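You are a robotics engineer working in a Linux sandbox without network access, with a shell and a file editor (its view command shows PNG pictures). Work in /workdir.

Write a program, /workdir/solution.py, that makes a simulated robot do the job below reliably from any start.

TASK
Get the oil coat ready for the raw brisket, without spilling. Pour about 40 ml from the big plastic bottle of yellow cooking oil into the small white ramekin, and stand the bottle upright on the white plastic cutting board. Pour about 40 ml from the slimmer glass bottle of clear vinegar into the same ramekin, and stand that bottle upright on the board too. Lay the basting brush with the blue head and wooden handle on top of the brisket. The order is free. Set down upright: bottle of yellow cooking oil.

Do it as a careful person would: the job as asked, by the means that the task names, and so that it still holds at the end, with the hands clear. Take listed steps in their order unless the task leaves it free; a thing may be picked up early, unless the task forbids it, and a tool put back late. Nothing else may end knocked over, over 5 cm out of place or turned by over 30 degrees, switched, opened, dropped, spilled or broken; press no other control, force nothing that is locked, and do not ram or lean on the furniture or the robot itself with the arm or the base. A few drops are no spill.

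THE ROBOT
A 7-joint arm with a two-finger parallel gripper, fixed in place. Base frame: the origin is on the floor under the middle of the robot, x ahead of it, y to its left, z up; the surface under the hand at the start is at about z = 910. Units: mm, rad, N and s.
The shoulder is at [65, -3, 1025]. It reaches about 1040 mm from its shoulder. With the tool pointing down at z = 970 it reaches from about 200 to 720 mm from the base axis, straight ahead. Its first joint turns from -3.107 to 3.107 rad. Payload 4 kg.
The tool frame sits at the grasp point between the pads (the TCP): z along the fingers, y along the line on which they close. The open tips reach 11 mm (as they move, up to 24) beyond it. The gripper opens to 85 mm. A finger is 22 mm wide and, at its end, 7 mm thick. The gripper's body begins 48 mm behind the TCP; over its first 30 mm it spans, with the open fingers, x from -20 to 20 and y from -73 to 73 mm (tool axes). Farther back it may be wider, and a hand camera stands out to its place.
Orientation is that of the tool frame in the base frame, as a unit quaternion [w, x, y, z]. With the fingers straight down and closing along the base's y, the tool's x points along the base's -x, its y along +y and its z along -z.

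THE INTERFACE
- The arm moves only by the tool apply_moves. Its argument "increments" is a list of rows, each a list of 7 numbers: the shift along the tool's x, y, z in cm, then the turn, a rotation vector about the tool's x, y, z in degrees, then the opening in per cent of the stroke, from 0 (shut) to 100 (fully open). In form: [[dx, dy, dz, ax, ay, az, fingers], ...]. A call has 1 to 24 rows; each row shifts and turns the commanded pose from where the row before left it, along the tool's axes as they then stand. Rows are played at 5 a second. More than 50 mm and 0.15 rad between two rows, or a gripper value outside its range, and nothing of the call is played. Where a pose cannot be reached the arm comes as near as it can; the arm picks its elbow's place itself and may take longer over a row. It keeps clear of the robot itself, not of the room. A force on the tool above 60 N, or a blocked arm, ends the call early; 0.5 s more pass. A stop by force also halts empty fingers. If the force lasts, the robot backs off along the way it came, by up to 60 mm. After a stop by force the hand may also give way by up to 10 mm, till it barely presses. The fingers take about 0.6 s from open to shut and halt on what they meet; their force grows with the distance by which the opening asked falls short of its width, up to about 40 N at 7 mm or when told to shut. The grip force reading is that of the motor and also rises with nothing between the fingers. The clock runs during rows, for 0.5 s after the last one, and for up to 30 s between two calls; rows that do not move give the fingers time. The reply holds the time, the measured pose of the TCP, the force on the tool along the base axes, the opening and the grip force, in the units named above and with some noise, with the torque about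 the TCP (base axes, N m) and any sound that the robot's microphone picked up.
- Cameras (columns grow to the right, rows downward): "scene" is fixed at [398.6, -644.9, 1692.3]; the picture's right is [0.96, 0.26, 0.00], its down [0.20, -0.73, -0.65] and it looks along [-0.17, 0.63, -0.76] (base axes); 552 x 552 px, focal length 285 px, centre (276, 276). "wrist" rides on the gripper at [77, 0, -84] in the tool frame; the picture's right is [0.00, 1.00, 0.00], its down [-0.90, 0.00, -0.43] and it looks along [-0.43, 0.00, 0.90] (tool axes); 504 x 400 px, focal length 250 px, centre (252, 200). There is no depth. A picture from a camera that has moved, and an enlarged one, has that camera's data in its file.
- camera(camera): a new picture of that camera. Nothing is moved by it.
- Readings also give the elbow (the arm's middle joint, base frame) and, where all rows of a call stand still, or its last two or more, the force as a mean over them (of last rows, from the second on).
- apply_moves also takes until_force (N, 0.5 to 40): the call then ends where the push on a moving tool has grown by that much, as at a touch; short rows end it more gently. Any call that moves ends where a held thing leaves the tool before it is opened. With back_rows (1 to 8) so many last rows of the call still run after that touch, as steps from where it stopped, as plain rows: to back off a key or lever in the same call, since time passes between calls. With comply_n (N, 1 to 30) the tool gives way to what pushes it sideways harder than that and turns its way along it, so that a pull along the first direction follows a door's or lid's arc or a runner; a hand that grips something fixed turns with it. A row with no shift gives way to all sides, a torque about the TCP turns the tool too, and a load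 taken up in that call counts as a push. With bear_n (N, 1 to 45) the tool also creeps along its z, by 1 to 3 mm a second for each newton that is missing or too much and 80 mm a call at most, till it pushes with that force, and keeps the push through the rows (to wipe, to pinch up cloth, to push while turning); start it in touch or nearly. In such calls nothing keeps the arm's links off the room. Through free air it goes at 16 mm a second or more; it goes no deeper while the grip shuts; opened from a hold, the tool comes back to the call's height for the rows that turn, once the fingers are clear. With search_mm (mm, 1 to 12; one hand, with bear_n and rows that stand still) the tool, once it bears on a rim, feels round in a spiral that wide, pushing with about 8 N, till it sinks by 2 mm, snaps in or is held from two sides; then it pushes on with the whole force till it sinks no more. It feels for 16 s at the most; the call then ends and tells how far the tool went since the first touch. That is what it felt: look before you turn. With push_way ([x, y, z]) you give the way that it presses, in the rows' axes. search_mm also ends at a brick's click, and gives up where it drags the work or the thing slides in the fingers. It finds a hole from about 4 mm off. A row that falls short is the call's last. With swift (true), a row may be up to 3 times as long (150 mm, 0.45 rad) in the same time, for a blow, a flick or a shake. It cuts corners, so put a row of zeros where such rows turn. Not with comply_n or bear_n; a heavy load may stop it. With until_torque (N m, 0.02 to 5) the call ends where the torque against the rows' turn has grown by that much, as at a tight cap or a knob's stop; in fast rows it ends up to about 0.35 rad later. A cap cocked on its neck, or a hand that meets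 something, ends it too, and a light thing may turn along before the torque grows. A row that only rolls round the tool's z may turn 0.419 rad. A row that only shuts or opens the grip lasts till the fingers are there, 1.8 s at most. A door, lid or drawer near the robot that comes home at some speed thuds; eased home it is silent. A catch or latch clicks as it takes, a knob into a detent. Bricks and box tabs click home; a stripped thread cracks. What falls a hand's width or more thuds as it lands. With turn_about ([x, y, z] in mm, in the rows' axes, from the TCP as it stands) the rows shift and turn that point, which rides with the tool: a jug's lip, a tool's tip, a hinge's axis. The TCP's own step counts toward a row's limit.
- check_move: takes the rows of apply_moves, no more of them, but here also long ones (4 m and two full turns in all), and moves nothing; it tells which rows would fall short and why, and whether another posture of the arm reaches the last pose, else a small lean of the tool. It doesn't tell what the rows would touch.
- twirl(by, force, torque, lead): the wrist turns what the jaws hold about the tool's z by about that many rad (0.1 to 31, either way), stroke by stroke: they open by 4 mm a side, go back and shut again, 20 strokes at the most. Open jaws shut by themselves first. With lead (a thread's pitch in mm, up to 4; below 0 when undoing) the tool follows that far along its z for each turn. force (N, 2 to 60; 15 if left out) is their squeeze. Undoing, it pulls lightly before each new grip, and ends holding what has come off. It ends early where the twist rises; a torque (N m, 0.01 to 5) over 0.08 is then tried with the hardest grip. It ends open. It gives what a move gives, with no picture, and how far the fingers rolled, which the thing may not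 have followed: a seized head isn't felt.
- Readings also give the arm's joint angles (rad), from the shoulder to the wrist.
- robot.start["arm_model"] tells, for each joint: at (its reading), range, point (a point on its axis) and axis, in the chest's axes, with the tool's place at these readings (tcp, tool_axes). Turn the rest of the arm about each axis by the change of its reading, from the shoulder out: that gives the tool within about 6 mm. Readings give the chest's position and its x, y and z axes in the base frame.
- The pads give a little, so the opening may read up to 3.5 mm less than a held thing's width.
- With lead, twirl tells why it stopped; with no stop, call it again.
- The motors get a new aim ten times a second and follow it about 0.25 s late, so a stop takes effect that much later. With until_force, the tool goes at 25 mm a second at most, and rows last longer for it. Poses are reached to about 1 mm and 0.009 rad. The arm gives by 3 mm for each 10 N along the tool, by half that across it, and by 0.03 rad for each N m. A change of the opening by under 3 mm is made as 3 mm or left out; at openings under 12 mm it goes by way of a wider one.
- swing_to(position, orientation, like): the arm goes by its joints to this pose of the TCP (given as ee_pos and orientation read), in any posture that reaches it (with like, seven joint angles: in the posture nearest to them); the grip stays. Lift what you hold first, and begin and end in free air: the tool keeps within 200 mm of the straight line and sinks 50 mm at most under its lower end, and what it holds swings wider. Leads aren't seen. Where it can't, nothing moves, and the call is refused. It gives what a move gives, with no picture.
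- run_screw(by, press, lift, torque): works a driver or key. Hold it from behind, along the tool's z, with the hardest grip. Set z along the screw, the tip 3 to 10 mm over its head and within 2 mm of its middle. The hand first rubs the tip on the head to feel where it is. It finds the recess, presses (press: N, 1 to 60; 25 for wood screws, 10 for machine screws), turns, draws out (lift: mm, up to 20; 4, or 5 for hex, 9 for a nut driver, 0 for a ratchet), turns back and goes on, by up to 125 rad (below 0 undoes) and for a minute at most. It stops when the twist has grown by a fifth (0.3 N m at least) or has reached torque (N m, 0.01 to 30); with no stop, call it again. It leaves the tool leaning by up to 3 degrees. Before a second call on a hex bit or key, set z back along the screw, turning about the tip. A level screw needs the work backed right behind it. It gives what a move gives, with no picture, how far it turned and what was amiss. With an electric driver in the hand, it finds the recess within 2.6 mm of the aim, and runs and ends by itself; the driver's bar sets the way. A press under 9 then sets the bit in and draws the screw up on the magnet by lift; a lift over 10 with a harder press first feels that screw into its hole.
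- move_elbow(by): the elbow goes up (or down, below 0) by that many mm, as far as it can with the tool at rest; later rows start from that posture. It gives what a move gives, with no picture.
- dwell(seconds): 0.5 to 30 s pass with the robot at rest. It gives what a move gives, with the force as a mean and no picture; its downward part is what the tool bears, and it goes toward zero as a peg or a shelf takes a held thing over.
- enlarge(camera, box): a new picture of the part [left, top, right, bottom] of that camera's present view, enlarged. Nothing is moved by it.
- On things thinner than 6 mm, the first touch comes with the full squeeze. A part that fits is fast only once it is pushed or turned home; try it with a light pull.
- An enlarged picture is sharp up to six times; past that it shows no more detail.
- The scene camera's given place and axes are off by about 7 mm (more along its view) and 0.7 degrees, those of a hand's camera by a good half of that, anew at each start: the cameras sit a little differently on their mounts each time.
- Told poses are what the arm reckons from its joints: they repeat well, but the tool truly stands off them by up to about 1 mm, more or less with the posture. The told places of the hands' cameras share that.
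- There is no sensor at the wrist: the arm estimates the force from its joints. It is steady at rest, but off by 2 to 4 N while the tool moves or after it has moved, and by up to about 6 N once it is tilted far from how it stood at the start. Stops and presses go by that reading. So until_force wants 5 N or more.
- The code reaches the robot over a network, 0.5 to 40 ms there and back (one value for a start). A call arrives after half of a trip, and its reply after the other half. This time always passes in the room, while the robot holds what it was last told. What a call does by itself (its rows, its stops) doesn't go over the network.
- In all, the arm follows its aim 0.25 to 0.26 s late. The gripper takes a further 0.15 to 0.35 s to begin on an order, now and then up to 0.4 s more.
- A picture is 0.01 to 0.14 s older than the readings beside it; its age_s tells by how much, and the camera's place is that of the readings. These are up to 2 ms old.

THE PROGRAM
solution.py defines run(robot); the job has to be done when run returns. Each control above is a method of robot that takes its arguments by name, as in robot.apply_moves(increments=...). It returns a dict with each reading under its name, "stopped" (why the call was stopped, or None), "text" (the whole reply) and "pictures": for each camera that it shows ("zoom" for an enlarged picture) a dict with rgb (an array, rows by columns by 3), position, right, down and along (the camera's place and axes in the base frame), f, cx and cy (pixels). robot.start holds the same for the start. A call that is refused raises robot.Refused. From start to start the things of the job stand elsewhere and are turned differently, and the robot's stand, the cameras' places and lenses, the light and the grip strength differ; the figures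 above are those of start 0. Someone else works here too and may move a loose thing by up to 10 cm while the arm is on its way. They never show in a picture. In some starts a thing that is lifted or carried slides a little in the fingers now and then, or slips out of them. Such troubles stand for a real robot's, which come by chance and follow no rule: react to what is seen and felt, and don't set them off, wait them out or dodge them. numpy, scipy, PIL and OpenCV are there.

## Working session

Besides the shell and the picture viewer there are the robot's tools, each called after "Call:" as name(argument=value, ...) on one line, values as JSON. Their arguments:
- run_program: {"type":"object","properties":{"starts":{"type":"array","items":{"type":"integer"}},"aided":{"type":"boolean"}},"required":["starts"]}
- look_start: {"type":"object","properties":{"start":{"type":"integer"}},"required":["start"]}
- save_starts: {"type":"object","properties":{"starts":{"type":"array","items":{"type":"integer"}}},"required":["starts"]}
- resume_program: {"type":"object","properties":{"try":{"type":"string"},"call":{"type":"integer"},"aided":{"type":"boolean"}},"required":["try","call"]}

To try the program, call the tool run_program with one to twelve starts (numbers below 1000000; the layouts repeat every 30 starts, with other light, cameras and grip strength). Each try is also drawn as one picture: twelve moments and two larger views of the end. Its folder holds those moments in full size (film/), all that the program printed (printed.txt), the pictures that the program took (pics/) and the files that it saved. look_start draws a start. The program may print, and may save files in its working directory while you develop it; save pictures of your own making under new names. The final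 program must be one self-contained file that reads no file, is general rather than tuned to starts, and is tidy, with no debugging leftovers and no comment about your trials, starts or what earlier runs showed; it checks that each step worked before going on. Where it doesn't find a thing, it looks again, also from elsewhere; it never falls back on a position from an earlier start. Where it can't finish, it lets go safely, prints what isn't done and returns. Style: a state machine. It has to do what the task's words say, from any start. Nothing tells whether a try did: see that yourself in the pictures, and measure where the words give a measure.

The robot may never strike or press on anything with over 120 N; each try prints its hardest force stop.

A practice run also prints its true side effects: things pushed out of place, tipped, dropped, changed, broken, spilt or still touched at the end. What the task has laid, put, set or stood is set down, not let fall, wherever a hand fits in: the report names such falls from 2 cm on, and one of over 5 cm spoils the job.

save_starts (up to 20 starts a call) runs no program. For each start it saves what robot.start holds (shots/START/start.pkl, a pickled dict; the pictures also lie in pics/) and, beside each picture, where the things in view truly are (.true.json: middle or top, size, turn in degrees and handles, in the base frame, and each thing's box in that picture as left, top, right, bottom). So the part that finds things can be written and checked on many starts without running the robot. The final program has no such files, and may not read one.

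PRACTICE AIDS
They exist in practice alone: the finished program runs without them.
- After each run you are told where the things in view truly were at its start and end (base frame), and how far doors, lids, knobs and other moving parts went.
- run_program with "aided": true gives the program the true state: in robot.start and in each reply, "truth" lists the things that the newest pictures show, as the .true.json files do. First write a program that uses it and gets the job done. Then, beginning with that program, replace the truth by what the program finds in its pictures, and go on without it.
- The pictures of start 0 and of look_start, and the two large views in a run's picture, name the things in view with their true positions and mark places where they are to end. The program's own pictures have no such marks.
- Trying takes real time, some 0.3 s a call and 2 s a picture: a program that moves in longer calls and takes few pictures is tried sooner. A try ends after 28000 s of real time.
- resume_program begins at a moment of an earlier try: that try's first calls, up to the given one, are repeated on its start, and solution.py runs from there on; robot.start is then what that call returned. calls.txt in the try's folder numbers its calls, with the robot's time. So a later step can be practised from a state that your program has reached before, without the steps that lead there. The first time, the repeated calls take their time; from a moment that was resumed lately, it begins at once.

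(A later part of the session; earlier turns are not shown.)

Call:
run_program(starts=[8,22,2,19,14,4], aided=true)

```text
start 8: the program ran to its end; ended at 615 s after 484 calls; force stops 0; side effects: none; picture: runs/028_start8/film.png
truly, at the start (base frame, mm): bottle of cooking oil middle [426.0, 211.0, 1053.0], turned 60.0 degrees; rub bowl middle [326.0, 47.0, 933.0], turned 84.0 degrees; meat board top [350.0, 540.0, 921.0], turned 90.0 degrees; bottle of vinegar middle [340.0, 313.0, 1026.0], turned 90.0 degrees; basting brush middle [500.0, 350.0, 916.0], turned 90.0 degrees; raw beef brisket middle [485.0, -171.0, 932.0]; plastic board middle [350.0, 540.0, 915.0], turned 90.0 degrees
truly, at the end (base frame, mm): bottle of cooking oil middle [354.0, 573.0, 1064.0], turned 54.0 degrees; rub bowl middle [326.0, 47.0, 933.0], turned 84.0 degrees; meat board top [350.0, 540.0, 921.0], turned 90.0 degrees; bottle of vinegar middle [285.0, 403.0, 1037.0], turned 85.0 degrees; basting brush middle [492.0, -185.0, 958.0], turned -22.0 degrees; raw beef brisket middle [485.0, -171.0, 932.0]; salt dial middle [499.0, 8.0, 1066.0], turned to 0.0 degrees (shut -90.0, open 120.0); salt canister middle [500.0, 10.0, 989.0], turned 90.0 degrees
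truly, parts that move: salt dial turns from -90 (shut) to 120 (open) degrees: 0 at the start, 0 to 0 on the way, 0 at the end; kitchen scale tare button slides from 0 (shut) to 2 (open) mm: -0 at the start, -0 to -0 on the way, -0 at the end
poured 40 ml of oil
STAND: the held thing left the fingers
GRASP: the vinegar did not come up with the hand
GRASP: the vinegar leans in the fingers
poured 36 ml of vinegar
The job is done.

start 22: the program ran to its end; ended at 348 s after 299 calls; force stops 0; side effects: none; picture: runs/028_start22/film.png
truly, at the start (base frame, mm): bottle of cooking oil middle [426.0, 211.0, 1053.0], turned 60.0 degrees; rub bowl middle [330.0, 100.0, 933.0], turned 90.0 degrees; meat board top [350.0, 540.0, 921.0], turned 90.0 degrees; bottle of vinegar middle [294.0, 253.0, 1026.0], turned 17.0 degrees; basting brush middle [500.0, 350.0, 916.0], turned 90.0 degrees; raw beef brisket middle [485.0, -171.0, 932.0]; salt dial middle [499.0, 9.0, 1066.0], turned to 0.0 degrees (shut -90.0, open 120.0); salt canister middle [500.0, 10.0, 989.0], turned 90.0 degrees; green oil cap middle [417.0, 82.0, 916.0], turned 90.0 degrees; used paper towel middle [561.0, 114.0, 923.0], its own corners [[516.0, 200.0, 911.0], [504.0, 121.0, 938.0], [614.0, 112.0, 936.0], [631.0, 152.0, 910.0]], 61% lying open; grey baking sheet middle [467.0, -178.0, 919.0], turned 89.0 degrees; pepper lid middle [698.0, -34.0, 1039.0], turned 55.0 degrees; jar of black pepper middle [698.0, -34.0, 977.0], turned 55.0 degrees; paper towel on the roll middle [741.0, 143.0, 1066.0], its own corners [[817.0, 180.0, 930.0], [837.0, 159.0, 1200.0], [693.0, 198.0, 1201.0], [693.0, 199.0, 930.0]], 5% lying open; roll of paper towels middle [742.0, 170.0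, 1069.0], turned 90.0 degrees; paper towel on the roll middle [761.0, 184.0, 1067.0], its own corners [[694.0, 199.0, 930.0], [693.0, 198.0, 1201.0], [752.0, 115.0, 1204.0], [747.0, 114.0, 933.0]], 3% lying open
truly, at the end (base frame, mm): bottle of cooking oil middle [308.0, 434.0, 1064.0], turned 92.0 degrees; rub bowl middle [330.0, 100.0, 933.0], turned 90.0 degrees; meat board top [350.0, 540.0, 921.0], turned 90.0 degrees; bottle of vinegar middle [418.0, 668.0, 1037.0], turned 45.0 degrees; basting brush middle [489.0, -178.0, 958.0], turned -21.0 degrees; raw beef brisket middle [485.0, -171.0, 932.0]; salt dial middle [499.0, 9.0, 1066.0], turned to 0.0 degrees (shut -90.0, open 120.0)
truly, parts that move: salt dial turns from -90 (shut) to 120 (open) degrees: 0 at the start, 0 to 0 on the way, 0 at the end; kitchen scale tare button slides from 0 (shut) to 2 (open) mm: -0 at the start, -0 to -0 on the way, -0 at the end; dial turns from 0 (shut) to 355 (open) degrees: 0 at the start, 0 to 0 on the way, 0 at the end; head of the pepper mill turns from 0 (shut) to 3600 (open) degrees: -0 at the start, -0 to -0 on the way, -0 at the end
poured 41 ml of oil
poured 38 ml of vinegar
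The job is done.

start 2: the program ran to its end; ended at 406 s after 348 calls; force stops 0; side effects: none; picture: runs/028_start2/film.png
truly, at the start (base frame, mm): bottle of cooking oil middle [542.0, -86.0, 1053.0], turned 53.0 degrees; rub bowl middle [249.0, -130.0, 933.0], turned -74.0 degrees; meat board top [629.0, 205.0, 921.0], turned 45.0 degrees; bottle of vinegar middle [364.0, 12.0, 1026.0], turned -60.0 degrees; basting brush middle [739.0, -165.0, 916.0], turned 131.0 degrees; raw beef brisket middle [222.0, -393.0, 932.0]; salt dial middle [359.0, -276.0, 1066.0], turned to 0.0 degrees (shut -90.0, open 120.0); green oil cap middle [353.0, -166.0, 916.0], turned 45.0 degrees; salt canister middle [361.0, -276.0, 989.0], turned 45.0 degrees; used paper towel middle [476.0, -246.0, 923.0], its own corners [[506.0, -153.0, 911.0], [442.0, -200.0, 938.0], [513.0, -285.0, 936.0], [553.0, -268.0, 910.0]], 61% lying open; roll of paper towels middle [645.0, -334.0, 1069.0], turned 45.0 degrees; paper towel on the roll middle [625.0, -353.0, 1066.0], its own corners [[704.0, -380.0, 930.0], [704.0, -409.0, 1200.0], [630.0, -279.0, 1201.0], [630.0, -279.0, 930.0]], 5% lying open; plastic board middle [629.0, 205.0, 915.0], turned 45.0 degrees; paper towel on the roll middle [668.0, -338.0, 1067.0], its own corners [[631.0, -279.0, 930.0], [630.0, -279.0, 1201.0], [613.0, -379.0, 1204.0], [609.0, -377.0, 933.0]], 3% lying open
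truly, at the end (base frame, mm): bottle of cooking oil middle [706.0, 276.0, 1064.0], turned 50.0 degrees; rub bowl middle [249.0, -130.0, 933.0], turned -74.0 degrees; meat board top [629.0, 205.0, 921.0], turned 45.0 degrees; bottle of vinegar middle [586.0, 71.0, 1037.0], turned -95.0 degrees; basting brush middle [226.0, -394.0, 958.0], turned 100.0 degrees; raw beef brisket middle [222.0, -393.0, 932.0]
truly, parts that move: salt dial turns from -90 (shut) to 120 (open) degrees: 0 at the start, 0 to 0 on the way, 0 at the end; kitchen scale tare button slides from 0 (shut) to 2 (open) mm: -0 at the start, -0 to -0 on the way, -0 at the end; utensil drawer slides from 0 (shut) to 385 (open) mm: 0 at the start, 0 to 0 on the way, 0 at the end; dial turns from 0 (shut) to 355 (open) degrees: 0 at the start, 0 to 0 on the way, 0 at the end; head of the pepper mill turns from 0 (shut) to 3600 (open) degrees: -0 at the start, -0 to -0 on the way, -0 at the end
poured 37 ml of oil
poured 38 ml of vinegar
LAY_BRUSH: the held thing left the fingers
The job is done.

start 19: the program ran to its end; ended at 340 s after 319 calls; force stops 0; side effects: none; picture: runs/028_start19/film.png
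truly, at the start (base frame, mm): bottle of cooking oil middle [444.0, 133.0, 1053.0], turned -173.0 degrees; rub bowl middle [432.0, -5.0, 933.0], turned -171.0 degrees; meat board top [450.0, 490.0, 921.0], turned 90.0 degrees; bottle of vinegar middle [411.0, 254.0, 1026.0], turned -92.0 degrees; basting brush middle [600.0, 300.0, 916.0], turned 90.0 degrees; raw beef brisket middle [585.0, -221.0, 932.0]; green oil cap middle [517.0, 32.0, 916.0], turned 90.0 degrees; salt dial middle [599.0, -41.0, 1066.0], turned to 0.0 degrees (shut -90.0, open 120.0); plastic board middle [450.0, 490.0, 915.0], turned 90.0 degrees; salt canister middle [600.0, -40.0, 989.0], turned 90.0 degrees
truly, at the end (base frame, mm): bottle of cooking oil middle [503.0, 545.0, 1064.0], turned -156.0 degrees; rub bowl middle [432.0, -5.0, 933.0], turned -171.0 degrees; meat board top [450.0, 490.0, 921.0], turned 90.0 degrees; bottle of vinegar middle [388.0, 430.0, 1037.0], turned -64.0 degrees; basting brush middle [587.0, -227.0, 958.0], turned -19.0 degrees; raw beef brisket middle [585.0, -221.0, 932.0]
truly, parts that move: salt dial turns from -90 (shut) to 120 (open) degrees: 0 at the start, 0 to 0 on the way, 0 at the end; head of the pepper mill turns from 0 (shut) to 3600 (open) degrees: -0 at the start, -0 to -0 on the way, -0 at the end; kitchen scale tare button slides from 0 (shut) to 2 (open) mm: -0 at the start, -0 to -0 on the way, -0 at the end; dial turns from 0 (shut) to 355 (open) degrees: 0 at the start, 0 to 0 on the way, 0 at the end; corner drawer slides from 0 (shut) to 425 (open) mm: 0 at the start, 0 to 0 on the way, 0 at the end
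poured 34 ml of oil
poured 41 ml of vinegar
The job is done.

start 14: the program ran to its end; ended at 471 s after 399 calls; force stops 0; side effects: none; picture: runs/028_start14/film.png
truly, at the start (base frame, mm): bottle of cooking oil middle [539.0, 149.0, 1053.0], turned 122.0 degrees; rub bowl middle [463.0, -16.0, 933.0], turned 58.0 degrees; meat board top [500.0, 490.0, 921.0], turned 90.0 degrees; bottle of vinegar middle [490.0, 263.0, 1026.0], turned 90.0 degrees; basting brush middle [650.0, 300.0, 916.0], turned 90.0 degrees; raw beef brisket middle [635.0, -221.0, 932.0]; salt dial middle [649.0, -41.0, 1066.0], turned to 0.0 degrees (shut -90.0, open 120.0); salt canister middle [650.0, -40.0, 989.0], turned 90.0 degrees; green oil cap middle [567.0, 32.0, 916.0], turned 90.0 degrees; grey baking sheet middle [617.0, -228.0, 919.0], turned 89.0 degrees
truly, at the end (base frame, mm): bottle of cooking oil middle [463.0, 592.0, 1064.0], turned 179.0 degrees; rub bowl middle [463.0, -16.0, 933.0], turned 58.0 degrees; meat board top [500.0, 490.0, 921.0], turned 90.0 degrees; bottle of vinegar middle [432.0, 426.0, 1037.0], turned 135.0 degrees; basting brush middle [637.0, -224.0, 958.0], turned -22.0 degrees; raw beef brisket middle [635.0, -221.0, 932.0]
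truly, parts that move: salt dial turns from -90 (shut) to 120 (open) degrees: 0 at the start, 0 to 0 on the way, 0 at the end; kitchen scale tare button slides from 0 (shut) to 2 (open) mm: -0 at the start, -0 to -0 on the way, -0 at the end; dial turns from 0 (shut) to 355 (open) degrees: 0 at the start, 0 to 0 on the way, 0 at the end; utensil drawer slides from 0 (shut) to 385 (open) mm: 0 at the start, 0 to 0 on the way, 0 at the end; head of the pepper mill turns from 0 (shut) to 3600 (open) degrees: -0 at the start, -0 to -0 on the way, -0 at the end
POUR: the oil leans in the fingers
poured 43 ml of oil
poured 40 ml of vinegar
The job is done.

start 4: the program ran to its end; ended at 633 s after 603 calls; force stops 0; side effects: none; picture: runs/028_start4/film.png
truly, at the start (base frame, mm): bottle of cooking oil middle [293.0, 450.0, 1053.0], turned 105.0 degrees; rub bowl middle [317.0, 259.0, 933.0], turned 149.0 degrees; meat board top [7.0, 629.0, 921.0], turned 135.0 degrees; bottle of vinegar middle [209.0, 359.0, 1026.0], turned -137.0 degrees; basting brush middle [247.0, 601.0, 916.0], turned 135.0 degrees; raw beef brisket middle [605.0, 222.0, 932.0]; salt dial middle [488.0, 359.0, 1066.0], turned to 0.0 degrees (shut -90.0, open 120.0); green oil cap middle [378.0, 353.0, 916.0], turned 135.0 degrees; salt canister middle [488.0, 361.0, 989.0], turned 135.0 degrees; used paper towel middle [458.0, 476.0, 923.0], its own corners [[365.0, 506.0, 911.0], [412.0, 442.0, 938.0], [497.0, 513.0, 936.0], [480.0, 553.0, 910.0]], 61% lying open
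truly, at the end (base frame, mm): bottle of cooking oil middle [-100.0, 670.0, 1064.0], turned 165.0 degrees; rub bowl middle [317.0, 259.0, 933.0], turned 149.0 degrees; meat board top [7.0, 629.0, 921.0], turned 135.0 degrees; bottle of vinegar middle [6.0, 536.0, 1037.0], turned -106.0 degrees; basting brush middle [613.0, 216.0, 958.0], turned 26.0 degrees; raw beef brisket middle [605.0, 222.0, 932.0]; salt dial middle [488.0, 359.0, 1066.0], turned to 0.0 degrees (shut -90.0, open 120.0); salt canister middle [488.0, 361.0, 989.0], turned 135.0 degrees
truly, parts that move: salt dial turns from -90 (shut) to 120 (open) degrees: 0 at the start, 0 to 0 on the way, 0 at the end; kitchen scale tare button slides from 0 (shut) to 2 (open) mm: -0 at the start, -0 to -0 on the way, -0 at the end; head of the pepper mill turns from 0 (shut) to 3600 (open) degrees: -0 at the start, -0 to -0 on the way, -0 at the end; dial turns from 0 (shut) to 355 (open) degrees: 0 at the start, 0 to 0 on the way, 0 at the end; corner drawer slides from 0 (shut) to 425 (open) mm: 0 at the start, 0 to 0 on the way, 0 at the end
poured 41 ml of oil
POUR: the vinegar's neck is not where it should be in the hand
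POUR: the vinegar has moved in the fingers
poured 36 ml of vinegar
The job is done.
```

```bash
cd /workdir; cat dev/lg.sh; grep -v "swing\|find_\|  t \|mount\|   ring" runs/028_start8/log.txt | cut -c1-200 | head -90
```

```text
#!/bin/bash
# compact log: drops finder lines, swings and dosing lines without change
grep -v "find_\|   swing" $1/log.txt | sed 's/array(//g;s/np.float64//g' | awk '/^   t /{k=$6; if(k==last|| (k!="None" && last!="None" && (k-last<0.7&&last-k<0.7))){skip++; next}; last=k; print substr($0,1,130); next} {last="x"; print}' | cut -c1-${2:-190}
== survey 0.0 cpu 0
   errors ('board', array([1.6, 0.3])) ('ramekin', array([ 1.2, -0.5])) ('oil', array([ 1.7, -2.8])) ('vinegar', array([ 2.5, -0.5])) ('brush', array([3., 1.])) brisket (array([ 490.9, -175.7,    2.8]
== choose 36.0 cpu 10
   pour az [-50.   7.] 1 100.0 gap [20.1] legs 4 cpu 0.2
   grip oil -0.0 70.0 least 4.0 cpu 0.6
== grasp 36.0 cpu 20
   touch [ 426.2  210.8 1122.9] [-0.4  0.4  2.7]
   fingers 0 gap 83.5 tcp [ 427.2  209.7 1123.7] t 76.8
   hold ring [60.1  2.6  4. ] upright [-0.8 -1.6] bias [0. 0. 0.] gap 83.5 tilt 1.85 true (array([-70.7,   0.2,   1.5]), 0) t 76.8
   hold ring [59.5 -0.1  4.3] upright [-1.   0.1] bias [0.2 2.6 1. ] gap 83.5 tilt 1.04 true (array([-71.1,   0.5,   1.5]), 0) t 78.4
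== pour 78.4 cpu 21
   pour az [-45.   7.] 1 112.0 gap [29.4] legs 3 cpu 0.1
   hold ring [ 51.8 -13.2  -6. ] upright [8.1 9.2] bias [0.2 2.6 1. ] gap 75.7 tilt 56.39 true (array([-83.8,  13.3,  -5.2]), 54) t 87.6
   hold ring [ 41.6 -15.7   8.5] upright [-5.9 12.4] bias [0.2 2.6 1. ] gap 75.7 tilt 85.33 true (array([-84.6,  14.6,  -5.6]), 85) t 95.3
   ramekin [-3.6  1.5  1.9] 1.0 vs truth [-2.4  1. ]
== stand 124.4 cpu 24
   hold ring [ 41.2 -16.6   8.4] upright [-5.8 13.1] bias [0.2 2.6 1. ] gap 75.7 tilt 64.34 true (array([-85.3,  14.3,  -5.5]), 65) t 124.4
   stand [351.8 646.3 921. ] 70.0 legs 2 cpu 1.7
!! stand Lost('the held thing left the fingers') 134.7
== recover 134.7 cpu 26
   fingers 100 gap 84.7 tcp [ 399.1  556.  1202.2] t 136.6
== survey 142.0 cpu 26
   TRUTH bottle of cooking oil [ 418.  160. 1084.] -> [ 354.  573. 1064.] tilt 0 at 149.8
   errors ('board', array([1.9, 0.1])) ('ramekin', array([ 0.9, -0.5])) ('oil', array([1.8, 4.6])) ('vinegar', array([ 2.5, -0.5])) ('brush', array([3., 1.])) brisket (array([ 491.3, -176.1,    2.8]),
== choose 181.3 cpu 34
   pour az [-40.  25.] 1 100.0 gap [32.1] legs 4 cpu 0.2
   grip vinegar -0.0 95.0 least 4.0 cpu 0.8
== grasp 181.3 cpu 45
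   fingers 0 gap 65.2 tcp [ 341.5  316.3 1041. ] t 219.0
   hold ring [84.6  4.2 -2.1] upright [ 0.1 -2.8] bias [0. 0. 0.] gap 65.2 tilt 2.89 true (array([-14. ,   0.3,  -2.3]), 1) t 219.0
   hold ring [ 63.2   1.  -17.6] upright [13.9 -0.9] bias [-0.3  4.2 -0.1] gap 53.9 tilt 13.76 true (array([-43.4,  -0.1,  -1.6]), 0) t 221.4
   touch [ 341.8  315.7 1070.5] [2.8 0.4 1.3]
   touch [ 341.8  315.7 1070.5] [ 2.7 -0.3  1.5]
   touch [ 341.8  315.6 1070.5] [ 2.9 -0.1  1.6]
!! grasp Slid('the vinegar did not come up with the hand') 225.6
== recover 225.6 cpu 46
   fingers 100 gap 85.3 tcp [ 341.8  315.6 1070.6] t 227.1
== survey 232.5 cpu 46
   errors ('board', array([2.8, 0.2])) ('ramekin', array([ 1.1, -1.1])) ('oil', array([2.7, 5.7])) ('vinegar', array([ 3. , -1.5])) ('brush', array([ 3., -2.])) brisket (array([ 491.1, -176.5,    2.8]
== choose 277.2 cpu 53
   pour az [-45.  25.] 1 100.0 gap [32.6] legs 3 cpu 0.3
   grip vinegar -0.0 95.0 least 4.0 cpu 0.8
== grasp 277.2 cpu 63
   fingers 0 gap 64.1 tcp [ 345.   317.4 1041.8] t 312.6
   TRUTH bottle of vinegar [ 342.  314. 1026.] -> [ 345.  316. 1027.] tilt 1 at 312.6
   hold ring [84.5  5.4 -1.2] upright [-0.6 -3.7] bias [0. 0. 0.] gap 64.1 tilt 3.94 true (array([-14.8,  -0.1,  -1.4]), 1) t 312.6
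   hold ring [ 62.2  -0.4 -21.1] upright [17.1  0.4] bias [0.3 5.4 0.8] gap 62.1 tilt 17.11 true (array([-46.2,  -1.5,  -3.2]), 0) t 314.2
   touch [ 344.6  317.4 1072.2] [ 0.6 -0.6  2.2]
   touch [ 344.9  317.8 1072.2] [-0.6 -1.4  1.5]
   touch [ 344.8  317.6 1072.3] [-0.7 -0.5  2.6]
!! grasp Slid('the vinegar leans in the fingers') 318.5
== recover 318.5 cpu 64
   fingers 100 gap 84.7 tcp [ 345.4  316.8 1072.2] t 320.6
== survey 326.0 cpu 64
   errors ('board', array([2., 0.])) ('ramekin', array([ 1.2, -0.6])) ('oil', array([2.1, 4.9])) ('vinegar', array([2.5, 0. ])) ('brush', array([3., 1.])) brisket (array([ 491.3, -175.4,    2.8]), np.
== choose 369.6 cpu 72
   pour az [50. 25.] -1 124.0 gap [16.9] legs 2 cpu 2.8
   grip vinegar -0.0 95.0 least 4.0 cpu 3.3
== grasp 369.6 cpu 85
   fingers 0 gap 63.5 tcp [ 345.9  318.6 1040.5] t 409.1
   hold ring [84.3  4.  -2.9] upright [ 0.6 -2.7] bias [0. 0. 0.] gap 63.5 tilt 2.79 true (array([-13.5,  -0.1,  -2.6]), 1) t 409.1
   hold ring [84.8  0.1 -2. ] upright [ 0.  -0.1] bias [-0.6  4.  -0.9] gap 63.5 tilt 0.09 true (array([-13.8,   0.8,  -3.7]), 1) t 410.7
== pour 410.7 cpu 86
   pour az [-45.  25.] 1 100.0 gap [32.5] legs 3 cpu 0.2
   hold ring [ 80.8  -4.2 -16.8] upright [10.3  2.9] bias [-0.6  4.  -0.9] gap 63.2 tilt 47.15 true (array([-17.2,  -0.1,  -0.8]), 49) t 420.3
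   hold ring [ 79.3  -4.  -17.1] upright [10.8  2.9] bias [-0.6  4.  -0.9] gap 63.2 tilt 73.71 true (array([-17.8,   0.1,  -0.8]), 76) t 428.0
   ramekin [-1.4  2.9  1.2] 1.0 vs truth [-0.2  2.3]
== stand 463.7 cpu 91
   hold ring [ 75.1  -4.7 -32.8] upright [22.2  3.6] bias [-0.6  4.  -0.9] gap 63.5 tilt 51.49 true (array([-20.3,   0. ,   2.9]), 53) t 463.7
   stand [284.7 413.2 921. ] 100.0 legs 3 cpu 0.8
   hold ring [ 71.   -1.6 -36.3] upright [25.8  1.3] bias [-0.6  4.  -0.9] gap 63.2 tilt 4.67 true (array([-25.1,   0.1,   3.3]), 4) t 474.0
   hold ring [ 69.8  -1.5 -34.8] upright [25.2  1.2] bias [-0.6  4.  -0.9] gap 63.2 tilt 0.47 true (array([-24.3,   0.7,   3.5]), 4) t 476.3
   touch [ 285.   415.4 1062.4] [ 0.9 -0.9 -2.4]
   fingers 100.0 gap 85.3 tcp [ 284.9  415.4 1062.4] t 483.6
   TRUTH bottle of vinegar [ 286.  408. 1065.] -> [ 285.  403. 1037.] tilt 0 at 489.0
== survey 489.0 cpu 94
   errors ('board', array([1.7, 0.6])) ('ramekin', array([ 1.2, -0.4])) ('oil', array([1.8, 5.7])) ('vinegar', array([ 2.5, -0.5])) ('brush', array([3., 1.])) brisket (array([ 491.3, -175.4,    2.8]),
== choose 529.5 cpu 104
== pick_brush 529.5 cpu 115
   brush grip (array([503., 331., 933.]), [0.0, 0.0, -1.0]) cpu 0.2
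   touch [502.6 329.6 932.4] [-0.4  0.4  2.7]
   fingers 0 gap 17.1 tcp [503.  329.9 934.9] t 559.8
== lay_brush 562.5 cpu 115
   brush lay (array([ 472.1, -168.3,  984.9]), [0.0, -0.0, -1.0]) cpu 0.0
   meat 0.36
   fingers 45.0 gap 38.0 tcp [ 471.8 -168.3  984.6] t 573.8
   fingers 100 gap 85.3 tcp [ 471.8 -168.3 1114.4] t 578.2
== survey 578.2 cpu 116
   TRUTH basting brush [ 491. -176. 1095.] -> [ 491. -180.  958.] tilt 2 at 582.0
   errors ('board', array([2.4, 0.7])) ('ramekin', array([ 1.1, -0.7])) ('oil', array([2.7, 4.7])) ('vinegar', array([ 2.5, -0.5])) ('brush', None) brisket (array([ 490.2, -176.3,    2.8]), np.float64
```

```bash
cd /workdir; for s in 22 2 19 14 4; do echo "#### $s"; grep "hold ring\|!!\|pour az\|== [gps][rot][aua]\|TRUTH" runs/028_start$s/log.txt | sed 's/array(//;s/bias \[[^]]*\]//' | cut -c1-150; done
```

```text
#### 22
   pour az [-55.   7.] 1 100.0 gap [20.6] legs 3 cpu 0.3
== grasp 37.5 cpu 23
== stand 75.3 cpu 24
   TRUTH bottle of vinegar [ 294.  253. 1026.] -> [ 349.  668. 1037.] tilt 0 at 93.8
   pour az [-55.   7.] 1 100.0 gap [20.6] legs 3 cpu 0.3
== grasp 93.8 cpu 25
   hold ring [59.5  1.   3.3] upright [-0.3 -0.7]  gap 83.3 tilt 0.72 true ([-69.7,  -0.2,   2. ]), 0) t 115.9
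   hold ring [60.1 -0.3  3.3] upright [-0.3  0.2]  gap 83.3 tilt 0.32 true ([-70.1,   0.2,   2. ]), 0) t 117.5
== pour 117.5 cpu 26
   pour az [-55.   7.] 1 100.0 gap [21.6] legs 4 cpu 0.3
   hold ring [56.6 -4.7  7.4] upright [-3.8  3.1]  gap 82.3 tilt 61.94 true ([-71.9,   3.4,  -0.2]), 62) t 127.0
   hold ring [56.2 -6.5  7.9] upright [-4.2  4.3]  gap 81.9 tilt 85.99 true ([-72. ,   3.7,  -1.3]), 87) t 133.8
== stand 158.8 cpu 29
   hold ring [56.4 -6.1  8. ] upright [-4.3  4. ]  gap 81.9 tilt 65.47 true ([-71.7,   3.2,  -0.8]), 66) t 158.8
   hold ring [57.2 -5.   7.9] upright [-4.1  3.3]  gap 81.9 tilt 0.69 true ([-71.9,   3.2,  -2.1]), 1) t 171.0
   TRUTH bottle of cooking oil [ 305.  433. 1095.] -> [ 308.  434. 1064.] tilt 0 at 182.0
   pour az [-30.  25.] 1 100.0 gap [18.8] legs 3 cpu 0.1
== grasp 182.0 cpu 31
   hold ring [84.6  1.6  0.4] upright [-1.6 -1.1]  gap 64.9 tilt 1.93 true ([-13.6,   0.6,  -0.4]), 0) t 194.7
   hold ring [85.4 -0.3 -2.3] upright [0.2 0.2]  gap 64.9 tilt 0.29 true ([-13.9,  -0.4,  -1.2]), 0) t 196.4
== pour 196.4 cpu 32
   pour az [-30.  25.] 1 100.0 gap [19.] legs 3 cpu 0.1
   hold ring [83.1 -2.3 -1.2] upright [-0.6  1.6]  gap 63.9 tilt 50.77 true ([-15.7,   0.3,  -0.9]), 52) t 209.7
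   hold ring [ 82.   -5.3 -11.7] upright [6.7 3.7]  gap 63.6 tilt 68.84 true ([-14.9,   0.8,   1. ]), 70) t 216.5
== stand 250.4 cpu 36
   hold ring [ 82.   -4.9 -12.4] upright [7.2 3.4]  gap 63.6 tilt 52.31 true ([-15.9,   0.7,   1.4]), 54) t 250.4
   hold ring [ 82.7  -3.2 -13.9] upright [8.2 2.3]  gap 63.6 tilt 1.73 true ([-15.4,   0.2,   0.9]), 2) t 262.8
   TRUTH bottle of vinegar [ 418.  667. 1069.] -> [ 418.  668. 1037.] tilt 0 at 275.4
   TRUTH basting brush [ 492. -176. 1093.] -> [ 489. -178.  958.] tilt 1 at 316.5
#### 2
   pour az [-90.   7.] 1 112.0 gap [32.] legs 2 cpu 0.0
== grasp 46.5 cpu 20
== stand 77.3 cpu 20
   TRUTH bottle of vinegar [ 364.   12. 1026.] -> [ 541.  114. 1037.] tilt 0 at 92.4
   pour az [-90.   7.] 1 112.0 gap [32.] legs 2 cpu 0.0
== grasp 92.4 cpu 21
   hold ring [61.8  1.2  8.8] upright [-4.6 -0.8]  gap 82.8 tilt 4.64 true ([-67.4,  -1.5,   4.3]), 0) t 113.7
   hold ring [64.3  0.5  4.8] upright [-1.4 -0.3]  gap 82.8 tilt 1.44 true ([-66.9,  -1.2,   4.7]), 0) t 115.3
== pour 115.3 cpu 21
   pour az [-95.   7.] 1 112.0 gap [31.5] legs 2 cpu 0.0
   hold ring [64.8 -1.7  5.3] upright [-1.8  1. ]  gap 82.8 tilt 62.59 true ([-68.4,   0.2,   4.3]), 63) t 120.7
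   hold ring [65.3 -3.3  4.4] upright [-1.  2.]  gap 82.8 tilt 85.29 true ([-68.2,   0.1,   4. ]), 87) t 126.3
== stand 148.3 cpu 24
   hold ring [64.9 -1.8  5.2] upright [-1.7  1.1]  gap 82.8 tilt 65.26 true ([-68.1,  -0.3,   3.8]), 66) t 148.3
   hold ring [58.2 -2.9  4.3] upright [-1.1  1.9]  gap 79.5 tilt 1.07 true ([-73. ,   1.6,   3.8]), 2) t 158.7
   TRUTH bottle of cooking oil [ 707.  277. 1084.] -> [ 706.  276. 1064.] tilt 0 at 170.2
   pour az [-85.  25.] 1 100.0 gap [32.9] legs 1 cpu 0.0
== grasp 170.2 cpu 27
   hold ring [85.   1.  -0.9] upright [-0.8 -0.7]  gap 64.0 tilt 1.06 true ([-14.7,  -0.6,  -3.8]), 0) t 181.1
   hold ring [84.7 -0.1 -1.7] upright [-0.2  0.1]  gap 64.0 tilt 0.21 true ([-15. ,  -0.6,  -4.2]), 0) t 182.7
== pour 182.7 cpu 27
   pour az [-85.  25.] 1 100.0 gap [32.8] legs 1 cpu 0.0
   hold ring [83.1 -1.7 -9.5] upright [5.2 1.2]  gap 63.4 tilt 49.54 true ([-18.1,  -0.2,  -3.1]), 51) t 187.9
   hold ring [83.  -2.6 -8.6] upright [4.5 1.8]  gap 63.4 tilt 73.61 true ([-17.9,   0.4,  -3. ]), 75) t 194.8
== stand 232.2 cpu 32
   hold ring [83.3 -1.6 -9.8] upright [5.4 1.1]  gap 63.4 tilt 52.82 true ([-17.9,  -0.6,  -2.1]), 54) t 232.2
   hold ring [ 82.1  -1.1 -10. ] upright [5.5 0.7]  gap 63.4 tilt 0.93 true ([-17.7,  -0.9,  -2.8]), 1) t 237.2
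   TRUTH bottle of vinegar [ 586.   69. 1067.] -> [ 586.   71. 1037.] tilt 0 at 249.0
!! lay_brush Lost('the held thing left the fingers') 274.1
   TRUTH basting brush [ 739. -165.  916.] -> [ 723. -204.  916.] tilt 0 at 283.6
   TRUTH basting brush [ 218. -362. 1089.] -> [ 226. -395.  958.] tilt 1 at 374.2
#### 19
== grasp 38.6 cpu 24
== stand 76.6 cpu 24
   TRUTH bottle of cooking oil [ 444.  133. 1053.] -> [ 500.  543. 1064.] tilt 0 at 95.4
   pour az [65.  7.] 1 112.0 gap [32.] legs 3 cpu 0.4
== grasp 95.4 cpu 26
   hold ring [65.3  2.4  4.6] upright [-1.2 -1.4]  gap 82.4 tilt 1.86 true ([-72.1,   3.2,   3.8]), 0) t 116.4
   hold ring [64.1 -0.2  3.9] upright [-0.7  0.1]  gap 82.4 tilt 0.67 true ([-71.4,   3.1,   3.5]), 0) t 118.0
== pour 118.0 cpu 26
   pour az [65.  7.] 1 112.0 gap [32.] legs 2 cpu 0.3
   hold ring [65.1 -0.6 -1.3] upright [3.2 0.4]  gap 82.0 tilt 64.37 true ([-67.3,   5.1,   0.9]), 64) t 126.9
   hold ring [62.3 -1.9  5.3] upright [-1.8  1.2]  gap 82.0 tilt 86.47 true ([-66.7,   5.7,   1.9]), 86) t 132.4
== stand 157.4 cpu 29
   hold ring [63.6 -1.5  2.1] upright [0.7 0.9]  gap 82.0 tilt 65.12 true ([-67.4,   6.3,   2.2]), 65) t 157.4
   hold ring [62.9 -3.   2.6] upright [0.3 1.8]  gap 82.0 tilt 0.98 true ([-73.4,   5.6,   3.5]), 1) t 166.8
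   TRUTH bottle of cooking oil [ 504.  546. 1088.] -> [ 503.  545. 1064.] tilt 0 at 179.6
   pour az [65. 25.] 1 100.0 gap [32.9] legs 2 cpu 0.0
== grasp 179.6 cpu 31
   hold ring [85.   3.8  0.1] upright [-1.4 -2.6]  gap 64.8 tilt 2.91 true ([-22.5,   2.2,   0.2]), 1) t 191.5
   hold ring [84.8 -0.2 -1.4] upright [-0.4  0.1]  gap 64.8 tilt 0.44 true ([-22.6,   2.8,   0.5]), 1) t 193.1
== pour 193.1 cpu 32
   pour az [65. 25.] 1 100.0 gap [32.8] legs 2 cpu 0.0
   hold ring [84.7  0.4 -2.5] upright [ 0.3 -0.3]  gap 64.8 tilt 51.65 true ([-18. ,   4.7,  -0.1]), 52) t 197.9
   hold ring [84.8  0.5 -8.3] upright [ 4.3 -0.3]  gap 64.8 tilt 72.41 true ([-16.8,   4.5,   1.2]), 73) t 203.4
== stand 248.5 cpu 38
   hold ring [ 83.9   0.8 -18.4] upright [11.1 -0.6]  gap 64.4 tilt 51.32 true ([-18.9,   4.1,   2. ]), 51) t 248.5
   hold ring [ 84.4  -0.3 -18.1] upright [10.8  0.2]  gap 64.4 tilt 0.76 true ([-22.4,   4.1,   3.4]), 1) t 254.2
   TRUTH bottle of vinegar [ 390.  432. 1059.] -> [ 388.  430. 1037.] tilt 0 at 266.2
   TRUTH basting brush [ 587. -226. 1091.] -> [ 587. -226.  958.] tilt 1 at 306.9
#### 14
   pour az [-65.   7.] -1 112.0 gap [32.] legs 2 cpu 0.0
== grasp 44.0 cpu 23
== stand 80.3 cpu 23
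   TRUTH bottle of vinegar [ 490.  263. 1026.] -> [ 568.  554. 1037.] tilt 0 at 97.1
   pour az [-65.   7.] -1 112.0 gap [32.] legs 2 cpu 0.0
== grasp 97.1 cpu 24
   hold ring [59.6  1.5  4.8] upright [-1.5 -1. ]  gap 82.9 tilt 1.81 true ([-70.4,   0.5,   3.9]), 0) t 119.1
   hold ring [60.3  0.2  3.4] upright [-0.3 -0.1]  gap 82.9 tilt 0.41 true ([-70.5,  -0. ,   3.7]), 0) t 120.7
== pour 120.7 cpu 25
   pour az [-60.   7.] -1 100.0 gap [21.3] legs 2 cpu 0.0
   hold ring [59.5  1.1  1.2] upright [ 1.4 -0.7]  gap 82.9 tilt 64.74 true ([-71.9,  -1. ,   5.5]), 64) t 127.9
   hold ring [ 58.7   9.3 -24.8] upright [21.6 -6. ]  gap 80.4 tilt 79.78 true ([-74.1,  -8.4,  20.3]), 78) t 133.3
!! pour Slid('the oil leans in the fingers') 136.1
== stand 136.1 cpu 26
   hold ring [ 52.4  10.7 -12.9] upright [14.  -7.4]  gap 80.4 tilt 59.51 true ([-74.3,  -7.9,  20.1]), 58) t 136.1
   hold ring [ 53.1   7.2 -14.7] upright [15.4 -5. ]  gap 79.2 tilt 3.08 true ([-76.2,  -6. ,  19.8]), 2) t 145.0
   hold ring [ 51.3   6.2 -13. ] upright [14.4 -4.4]  gap 78.4 tilt 1.5 true ([-77. ,  -5.3,  21.1]), 3) t 147.1
   TRUTH bottle of cooking oil [ 453.  385. 1090.] -> [ 452.  389. 1064.] tilt 0 at 158.3
   pour az [-35.   7.] 1 100.0 gap [20.6] legs 2 cpu 0.0
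== grasp 202.1 cpu 44
   hold ring [60.7  1.   7.9] upright [-3.9 -0.6]  gap 83.2 tilt 3.94 true ([-68.1,   0.1,   7. ]), 0) t 239.0
   hold ring [62.   0.3  4.8] upright [-1.4 -0.2]  gap 83.2 tilt 1.41 true ([-68.2,   0.7,   6.8]), 0) t 240.6
== pour 240.6 cpu 44
   pour az [-35.   7.] 1 100.0 gap [20.7] legs 2 cpu 0.0
   hold ring [59.6 -7.4  4.6] upright [-1.3  4.7]  gap 81.5 tilt 59.52 true ([-71.6,   4.6,   6.4]), 59) t 246.1
   hold ring [59.5 -7.4  5.6] upright [-2.1  4.7]  gap 81.5 tilt 86.64 true ([-71. ,   4.4,   6.5]), 86) t 253.3
== stand 279.8 cpu 48
   hold ring [59.3 -7.3  5.4] upright [-1.9  4.7]  gap 81.5 tilt 65.17 true ([-71.7,   4.7,   6.2]), 65) t 279.8
   hold ring [58.4 -7.   5.5] upright [-2.1  4.5]  gap 81.5 tilt 0.61 true ([-71.7,   4.5,   6.3]), 1) t 288.3
   TRUTH bottle of cooking oil [ 459.  593. 1094.] -> [ 463.  592. 1064.] tilt 0 at 299.9
   pour az [60. 25.] 1 100.0 gap [32.9] legs 1 cpu 0.0
== grasp 299.9 cpu 50
   hold ring [84.4 -0.3 -0.7] upright [-0.9  0.2]  gap 65.2 tilt 0.97 true ([-14.8,   0.2,  -3.7]), 0) t 318.8
   hold ring [84.8 -0.1 -0.8] upright [-0.8  0.1]  gap 65.2 tilt 0.79 true ([-13.5,   0.1,  -3.3]), 0) t 320.5
== pour 320.5 cpu 50
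   pour az [60. 25.] 1 100.0 gap [32.8] legs 1 cpu 0.0
   hold ring [83.7  0.4 -2.7] upright [ 0.5 -0.2]  gap 65.2 tilt 51.76 true ([-14.2,   0.2,  -3.6]), 51) t 328.7
   hold ring [83.9  0.8 -2. ] upright [-0.  -0.5]  gap 65.2 tilt 74.51 true ([-13.7,  -0.2,  -3. ]), 74) t 334.2
== stand 380.9 cpu 56
   hold ring [84.   0.2 -3.8] upright [ 1.2 -0.1]  gap 65.2 tilt 51.47 true ([-14.5,  -0.1,  -3.3]), 51) t 380.9
   hold ring [84.2 -0.2 -1.1] upright [-0.6  0.1]  gap 65.2 tilt 1.49 true ([-14.6,   0.1,  -3. ]), 1) t 386.5
   TRUTH bottle of vinegar [ 432.  424. 1069.] -> [ 432.  426. 1037.] tilt 0 at 398.4
   TRUTH basting brush [ 604. -214. 1088.] -> [ 636. -225.  958.] tilt 1 at 440.0
#### 4
   pour az [110.   7.] 1 112.0 gap [32.] legs 4 cpu 0.0
== grasp 36.4 cpu 21
   hold ring [58.2  0.   6.4] upright [-2.8 -0. ]  gap 83.7 tilt 2.83 true ([-69.1,   0.3,   2.7]), 0) t 80.0
   hold ring [59.9 -0.5  4. ] upright [-0.8  0.3]  gap 83.7 tilt 0.92 true ([-68.6,  -0.6,   2.6]), 0) t 81.6
== pour 81.6 cpu 21
   pour az [110.   7.] 1 100.0 gap [21.7] legs 4 cpu 0.0
   hold ring [55.3 -7.6  2.2] upright [0.7 5.1]  gap 80.7 tilt 59.77 true ([-73.3,   4.8,   0.7]), 59) t 92.0
   hold ring [53.8 -8.2  5.6] upright [-2.3  5.6]  gap 80.7 tilt 86.74 true ([-73.7,   5.2,   0.3]), 86) t 99.3
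== stand 130.5 cpu 25
   hold ring [54.9 -7.9  3.2] upright [-0.2  5.3]  gap 80.7 tilt 64.88 true ([-73.7,   5.2,   0.1]), 64) t 130.5
   hold ring [54.6 -8.8  5.9] upright [-2.5  5.9]  gap 80.7 tilt 2.32 true ([-73.4,   5.6,   0.5]), 1) t 141.1
   hold ring [54.2 -9.1  6.4] upright [-2.9  6.2]  gap 80.7 tilt 0.71 true ([-74. ,   5.6,   0.5]), 1) t 142.8
   TRUTH bottle of cooking oil [ -99.  671. 1096.] -> [-100.  670. 1064.] tilt 0 at 154.7
   pour az [115.  25.] 1 100.0 gap [32.9] legs 1 cpu 0.0
== grasp 154.7 cpu 29
   hold ring [82.3  0.5 -4.1] upright [ 1.5 -0.3]  gap 63.3 tilt 1.52 true ([-13. ,  -0.4,  -6.3]), 0) t 167.8
   hold ring [84.5 -0.2 -2.2] upright [0.1 0.2]  gap 63.3 tilt 0.21 true ([-12.5,  -0.1,  -5.8]), 0) t 169.6
== pour 169.6 cpu 29
   pour az [115.  25.] 1 100.0 gap [32.7] legs 1 cpu 0.0
   hold ring [83.7  0.1 -3.1] upright [ 0.8 -0. ]  gap 63.3 tilt 51.96 true ([-12.6,  -0.3,  -6.1]), 52) t 173.8
   hold ring [84.1  6.6 15. ] upright [-11.4  -4.5]  gap 63.3 tilt 83.39 true ([-12.6,  -0.5,  -5.8]), 74) t 179.3
!! pour Slid("the vinegar's neck is not where it should be in the hand") 230.9
== stand 230.9 cpu 35
   hold ring [79.6 -0.2 -3.3] upright [0.9 0.2]  gap 63.3 tilt 13.07 true ([-20.7,   0.4,  -6.7]), 13) t 238.1
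   hold ring [79.8 -0.8 -3.2] upright [0.9 0.6]  gap 63.3 tilt 0.59 true ([-20.3,  -0.3,  -7.1]), 0) t 240.7
   TRUTH bottle of vinegar [  10.  532. 1068.] -> [  10.  532. 1037.] tilt 0 at 252.4
   pour az [115.  25.] 1 100.0 gap [32.9] legs 2 cpu 0.0
== grasp 295.8 cpu 54
   hold ring [82.7  3.6 -2.9] upright [ 0.6 -2.5]  gap 65.1 tilt 2.82 true ([-13. ,  -0.3,  -2.6]), 1) t 331.6
   hold ring [84.8 -0.2 -2.4] upright [0.3 0.1]  gap 65.1 tilt 0.5 true ([-13.5,  -0.2,  -2.8]), 1) t 333.3
== pour 333.3 cpu 55
   pour az [115.  25.] 1 100.0 gap [32.8] legs 2 cpu 0.0
   hold ring [84.  -0.1 -4.3] upright [1.6 0.1]  gap 64.8 tilt 51.59 true ([-13.5,   0.5,  -2.3]), 52) t 341.1
   hold ring [ 76.2 -13.9 -15.5] upright [ 9.9 10.3]  gap 64.5 tilt 61.22 true ([-14.8,   0.2,   4.5]), 59) t 346.6
!! pour Slid('the vinegar has moved in the fingers') 375.8
== stand 375.8 cpu 59
   hold ring [ 73.6 -23.9  -2.2] upright [ 0.2 18. ]  gap 64.5 tilt 46.23 true ([-14.8,   0.2,   4.5]), 59) t 375.8
   hold ring [ 79.9  -1.  -24.7] upright [15.9  0.7]  gap 63.6 tilt 23.2 true ([-16.7,  -0.1,  -0.1]), 23) t 381.0
   hold ring [ 80.6  -1.1 -24.1] upright [15.3  0.8]  gap 63.6 tilt 0.56 true ([-16.2,   0.4,   0. ]), 1) t 384.7
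   TRUTH bottle of vinegar [  54.  490. 1068.] -> [  53.  488. 1037.] tilt 0 at 396.8
   pour az [115.  25.] 1 100.0 gap [32.9] legs 2 cpu 0.0
== grasp 441.3 cpu 81
   hold ring [82.3  2.4 -3.2] upright [ 0.8 -1.7]  gap 63.6 tilt 1.9 true ([-12. ,  -0.3,  -3.8]), 0) t 481.9
   hold ring [84.5  0.  -2.2] upright [ 0.1 -0. ]  gap 63.6 tilt 0.12 true ([-11.7,  -0.4,  -3.4]), 1) t 483.6
== pour 483.6 cpu 82
   pour az [115.  25.] 1 100.0 gap [32.7] legs 2 cpu 0.0
   hold ring [83.7 -0.5 -3.9] upright [1.3 0.3]  gap 63.3 tilt 51.02 true ([-12.3,  -0.2,  -4. ]), 52) t 491.3
   hold ring [83.7 -0.4 -3.5] upright [1.  0.3]  gap 63.3 tilt 74.14 true ([-12.8,   0.4,  -3.8]), 74) t 498.3
== stand 535.4 cpu 87
   hold ring [83.4 -0.7 -4.3] upright [1.6 0.5]  gap 63.3 tilt 51.65 true ([-12.1,   0. ,  -2.9]), 52) t 535.4
   hold ring [76.5 -1.4 -7. ] upright [3.7 1. ]  gap 63.3 tilt 2.17 true ([-23.3,  -0.6,  -3.1]), 3) t 543.4
   TRUTH bottle of vinegar [   8.  534. 1060.] -> [   6.  536. 1037.] tilt 0 at 556.7
   TRUTH basting brush [ 613.  217. 1087.] -> [611. 218. 958.] tilt 1 at 599.2
```

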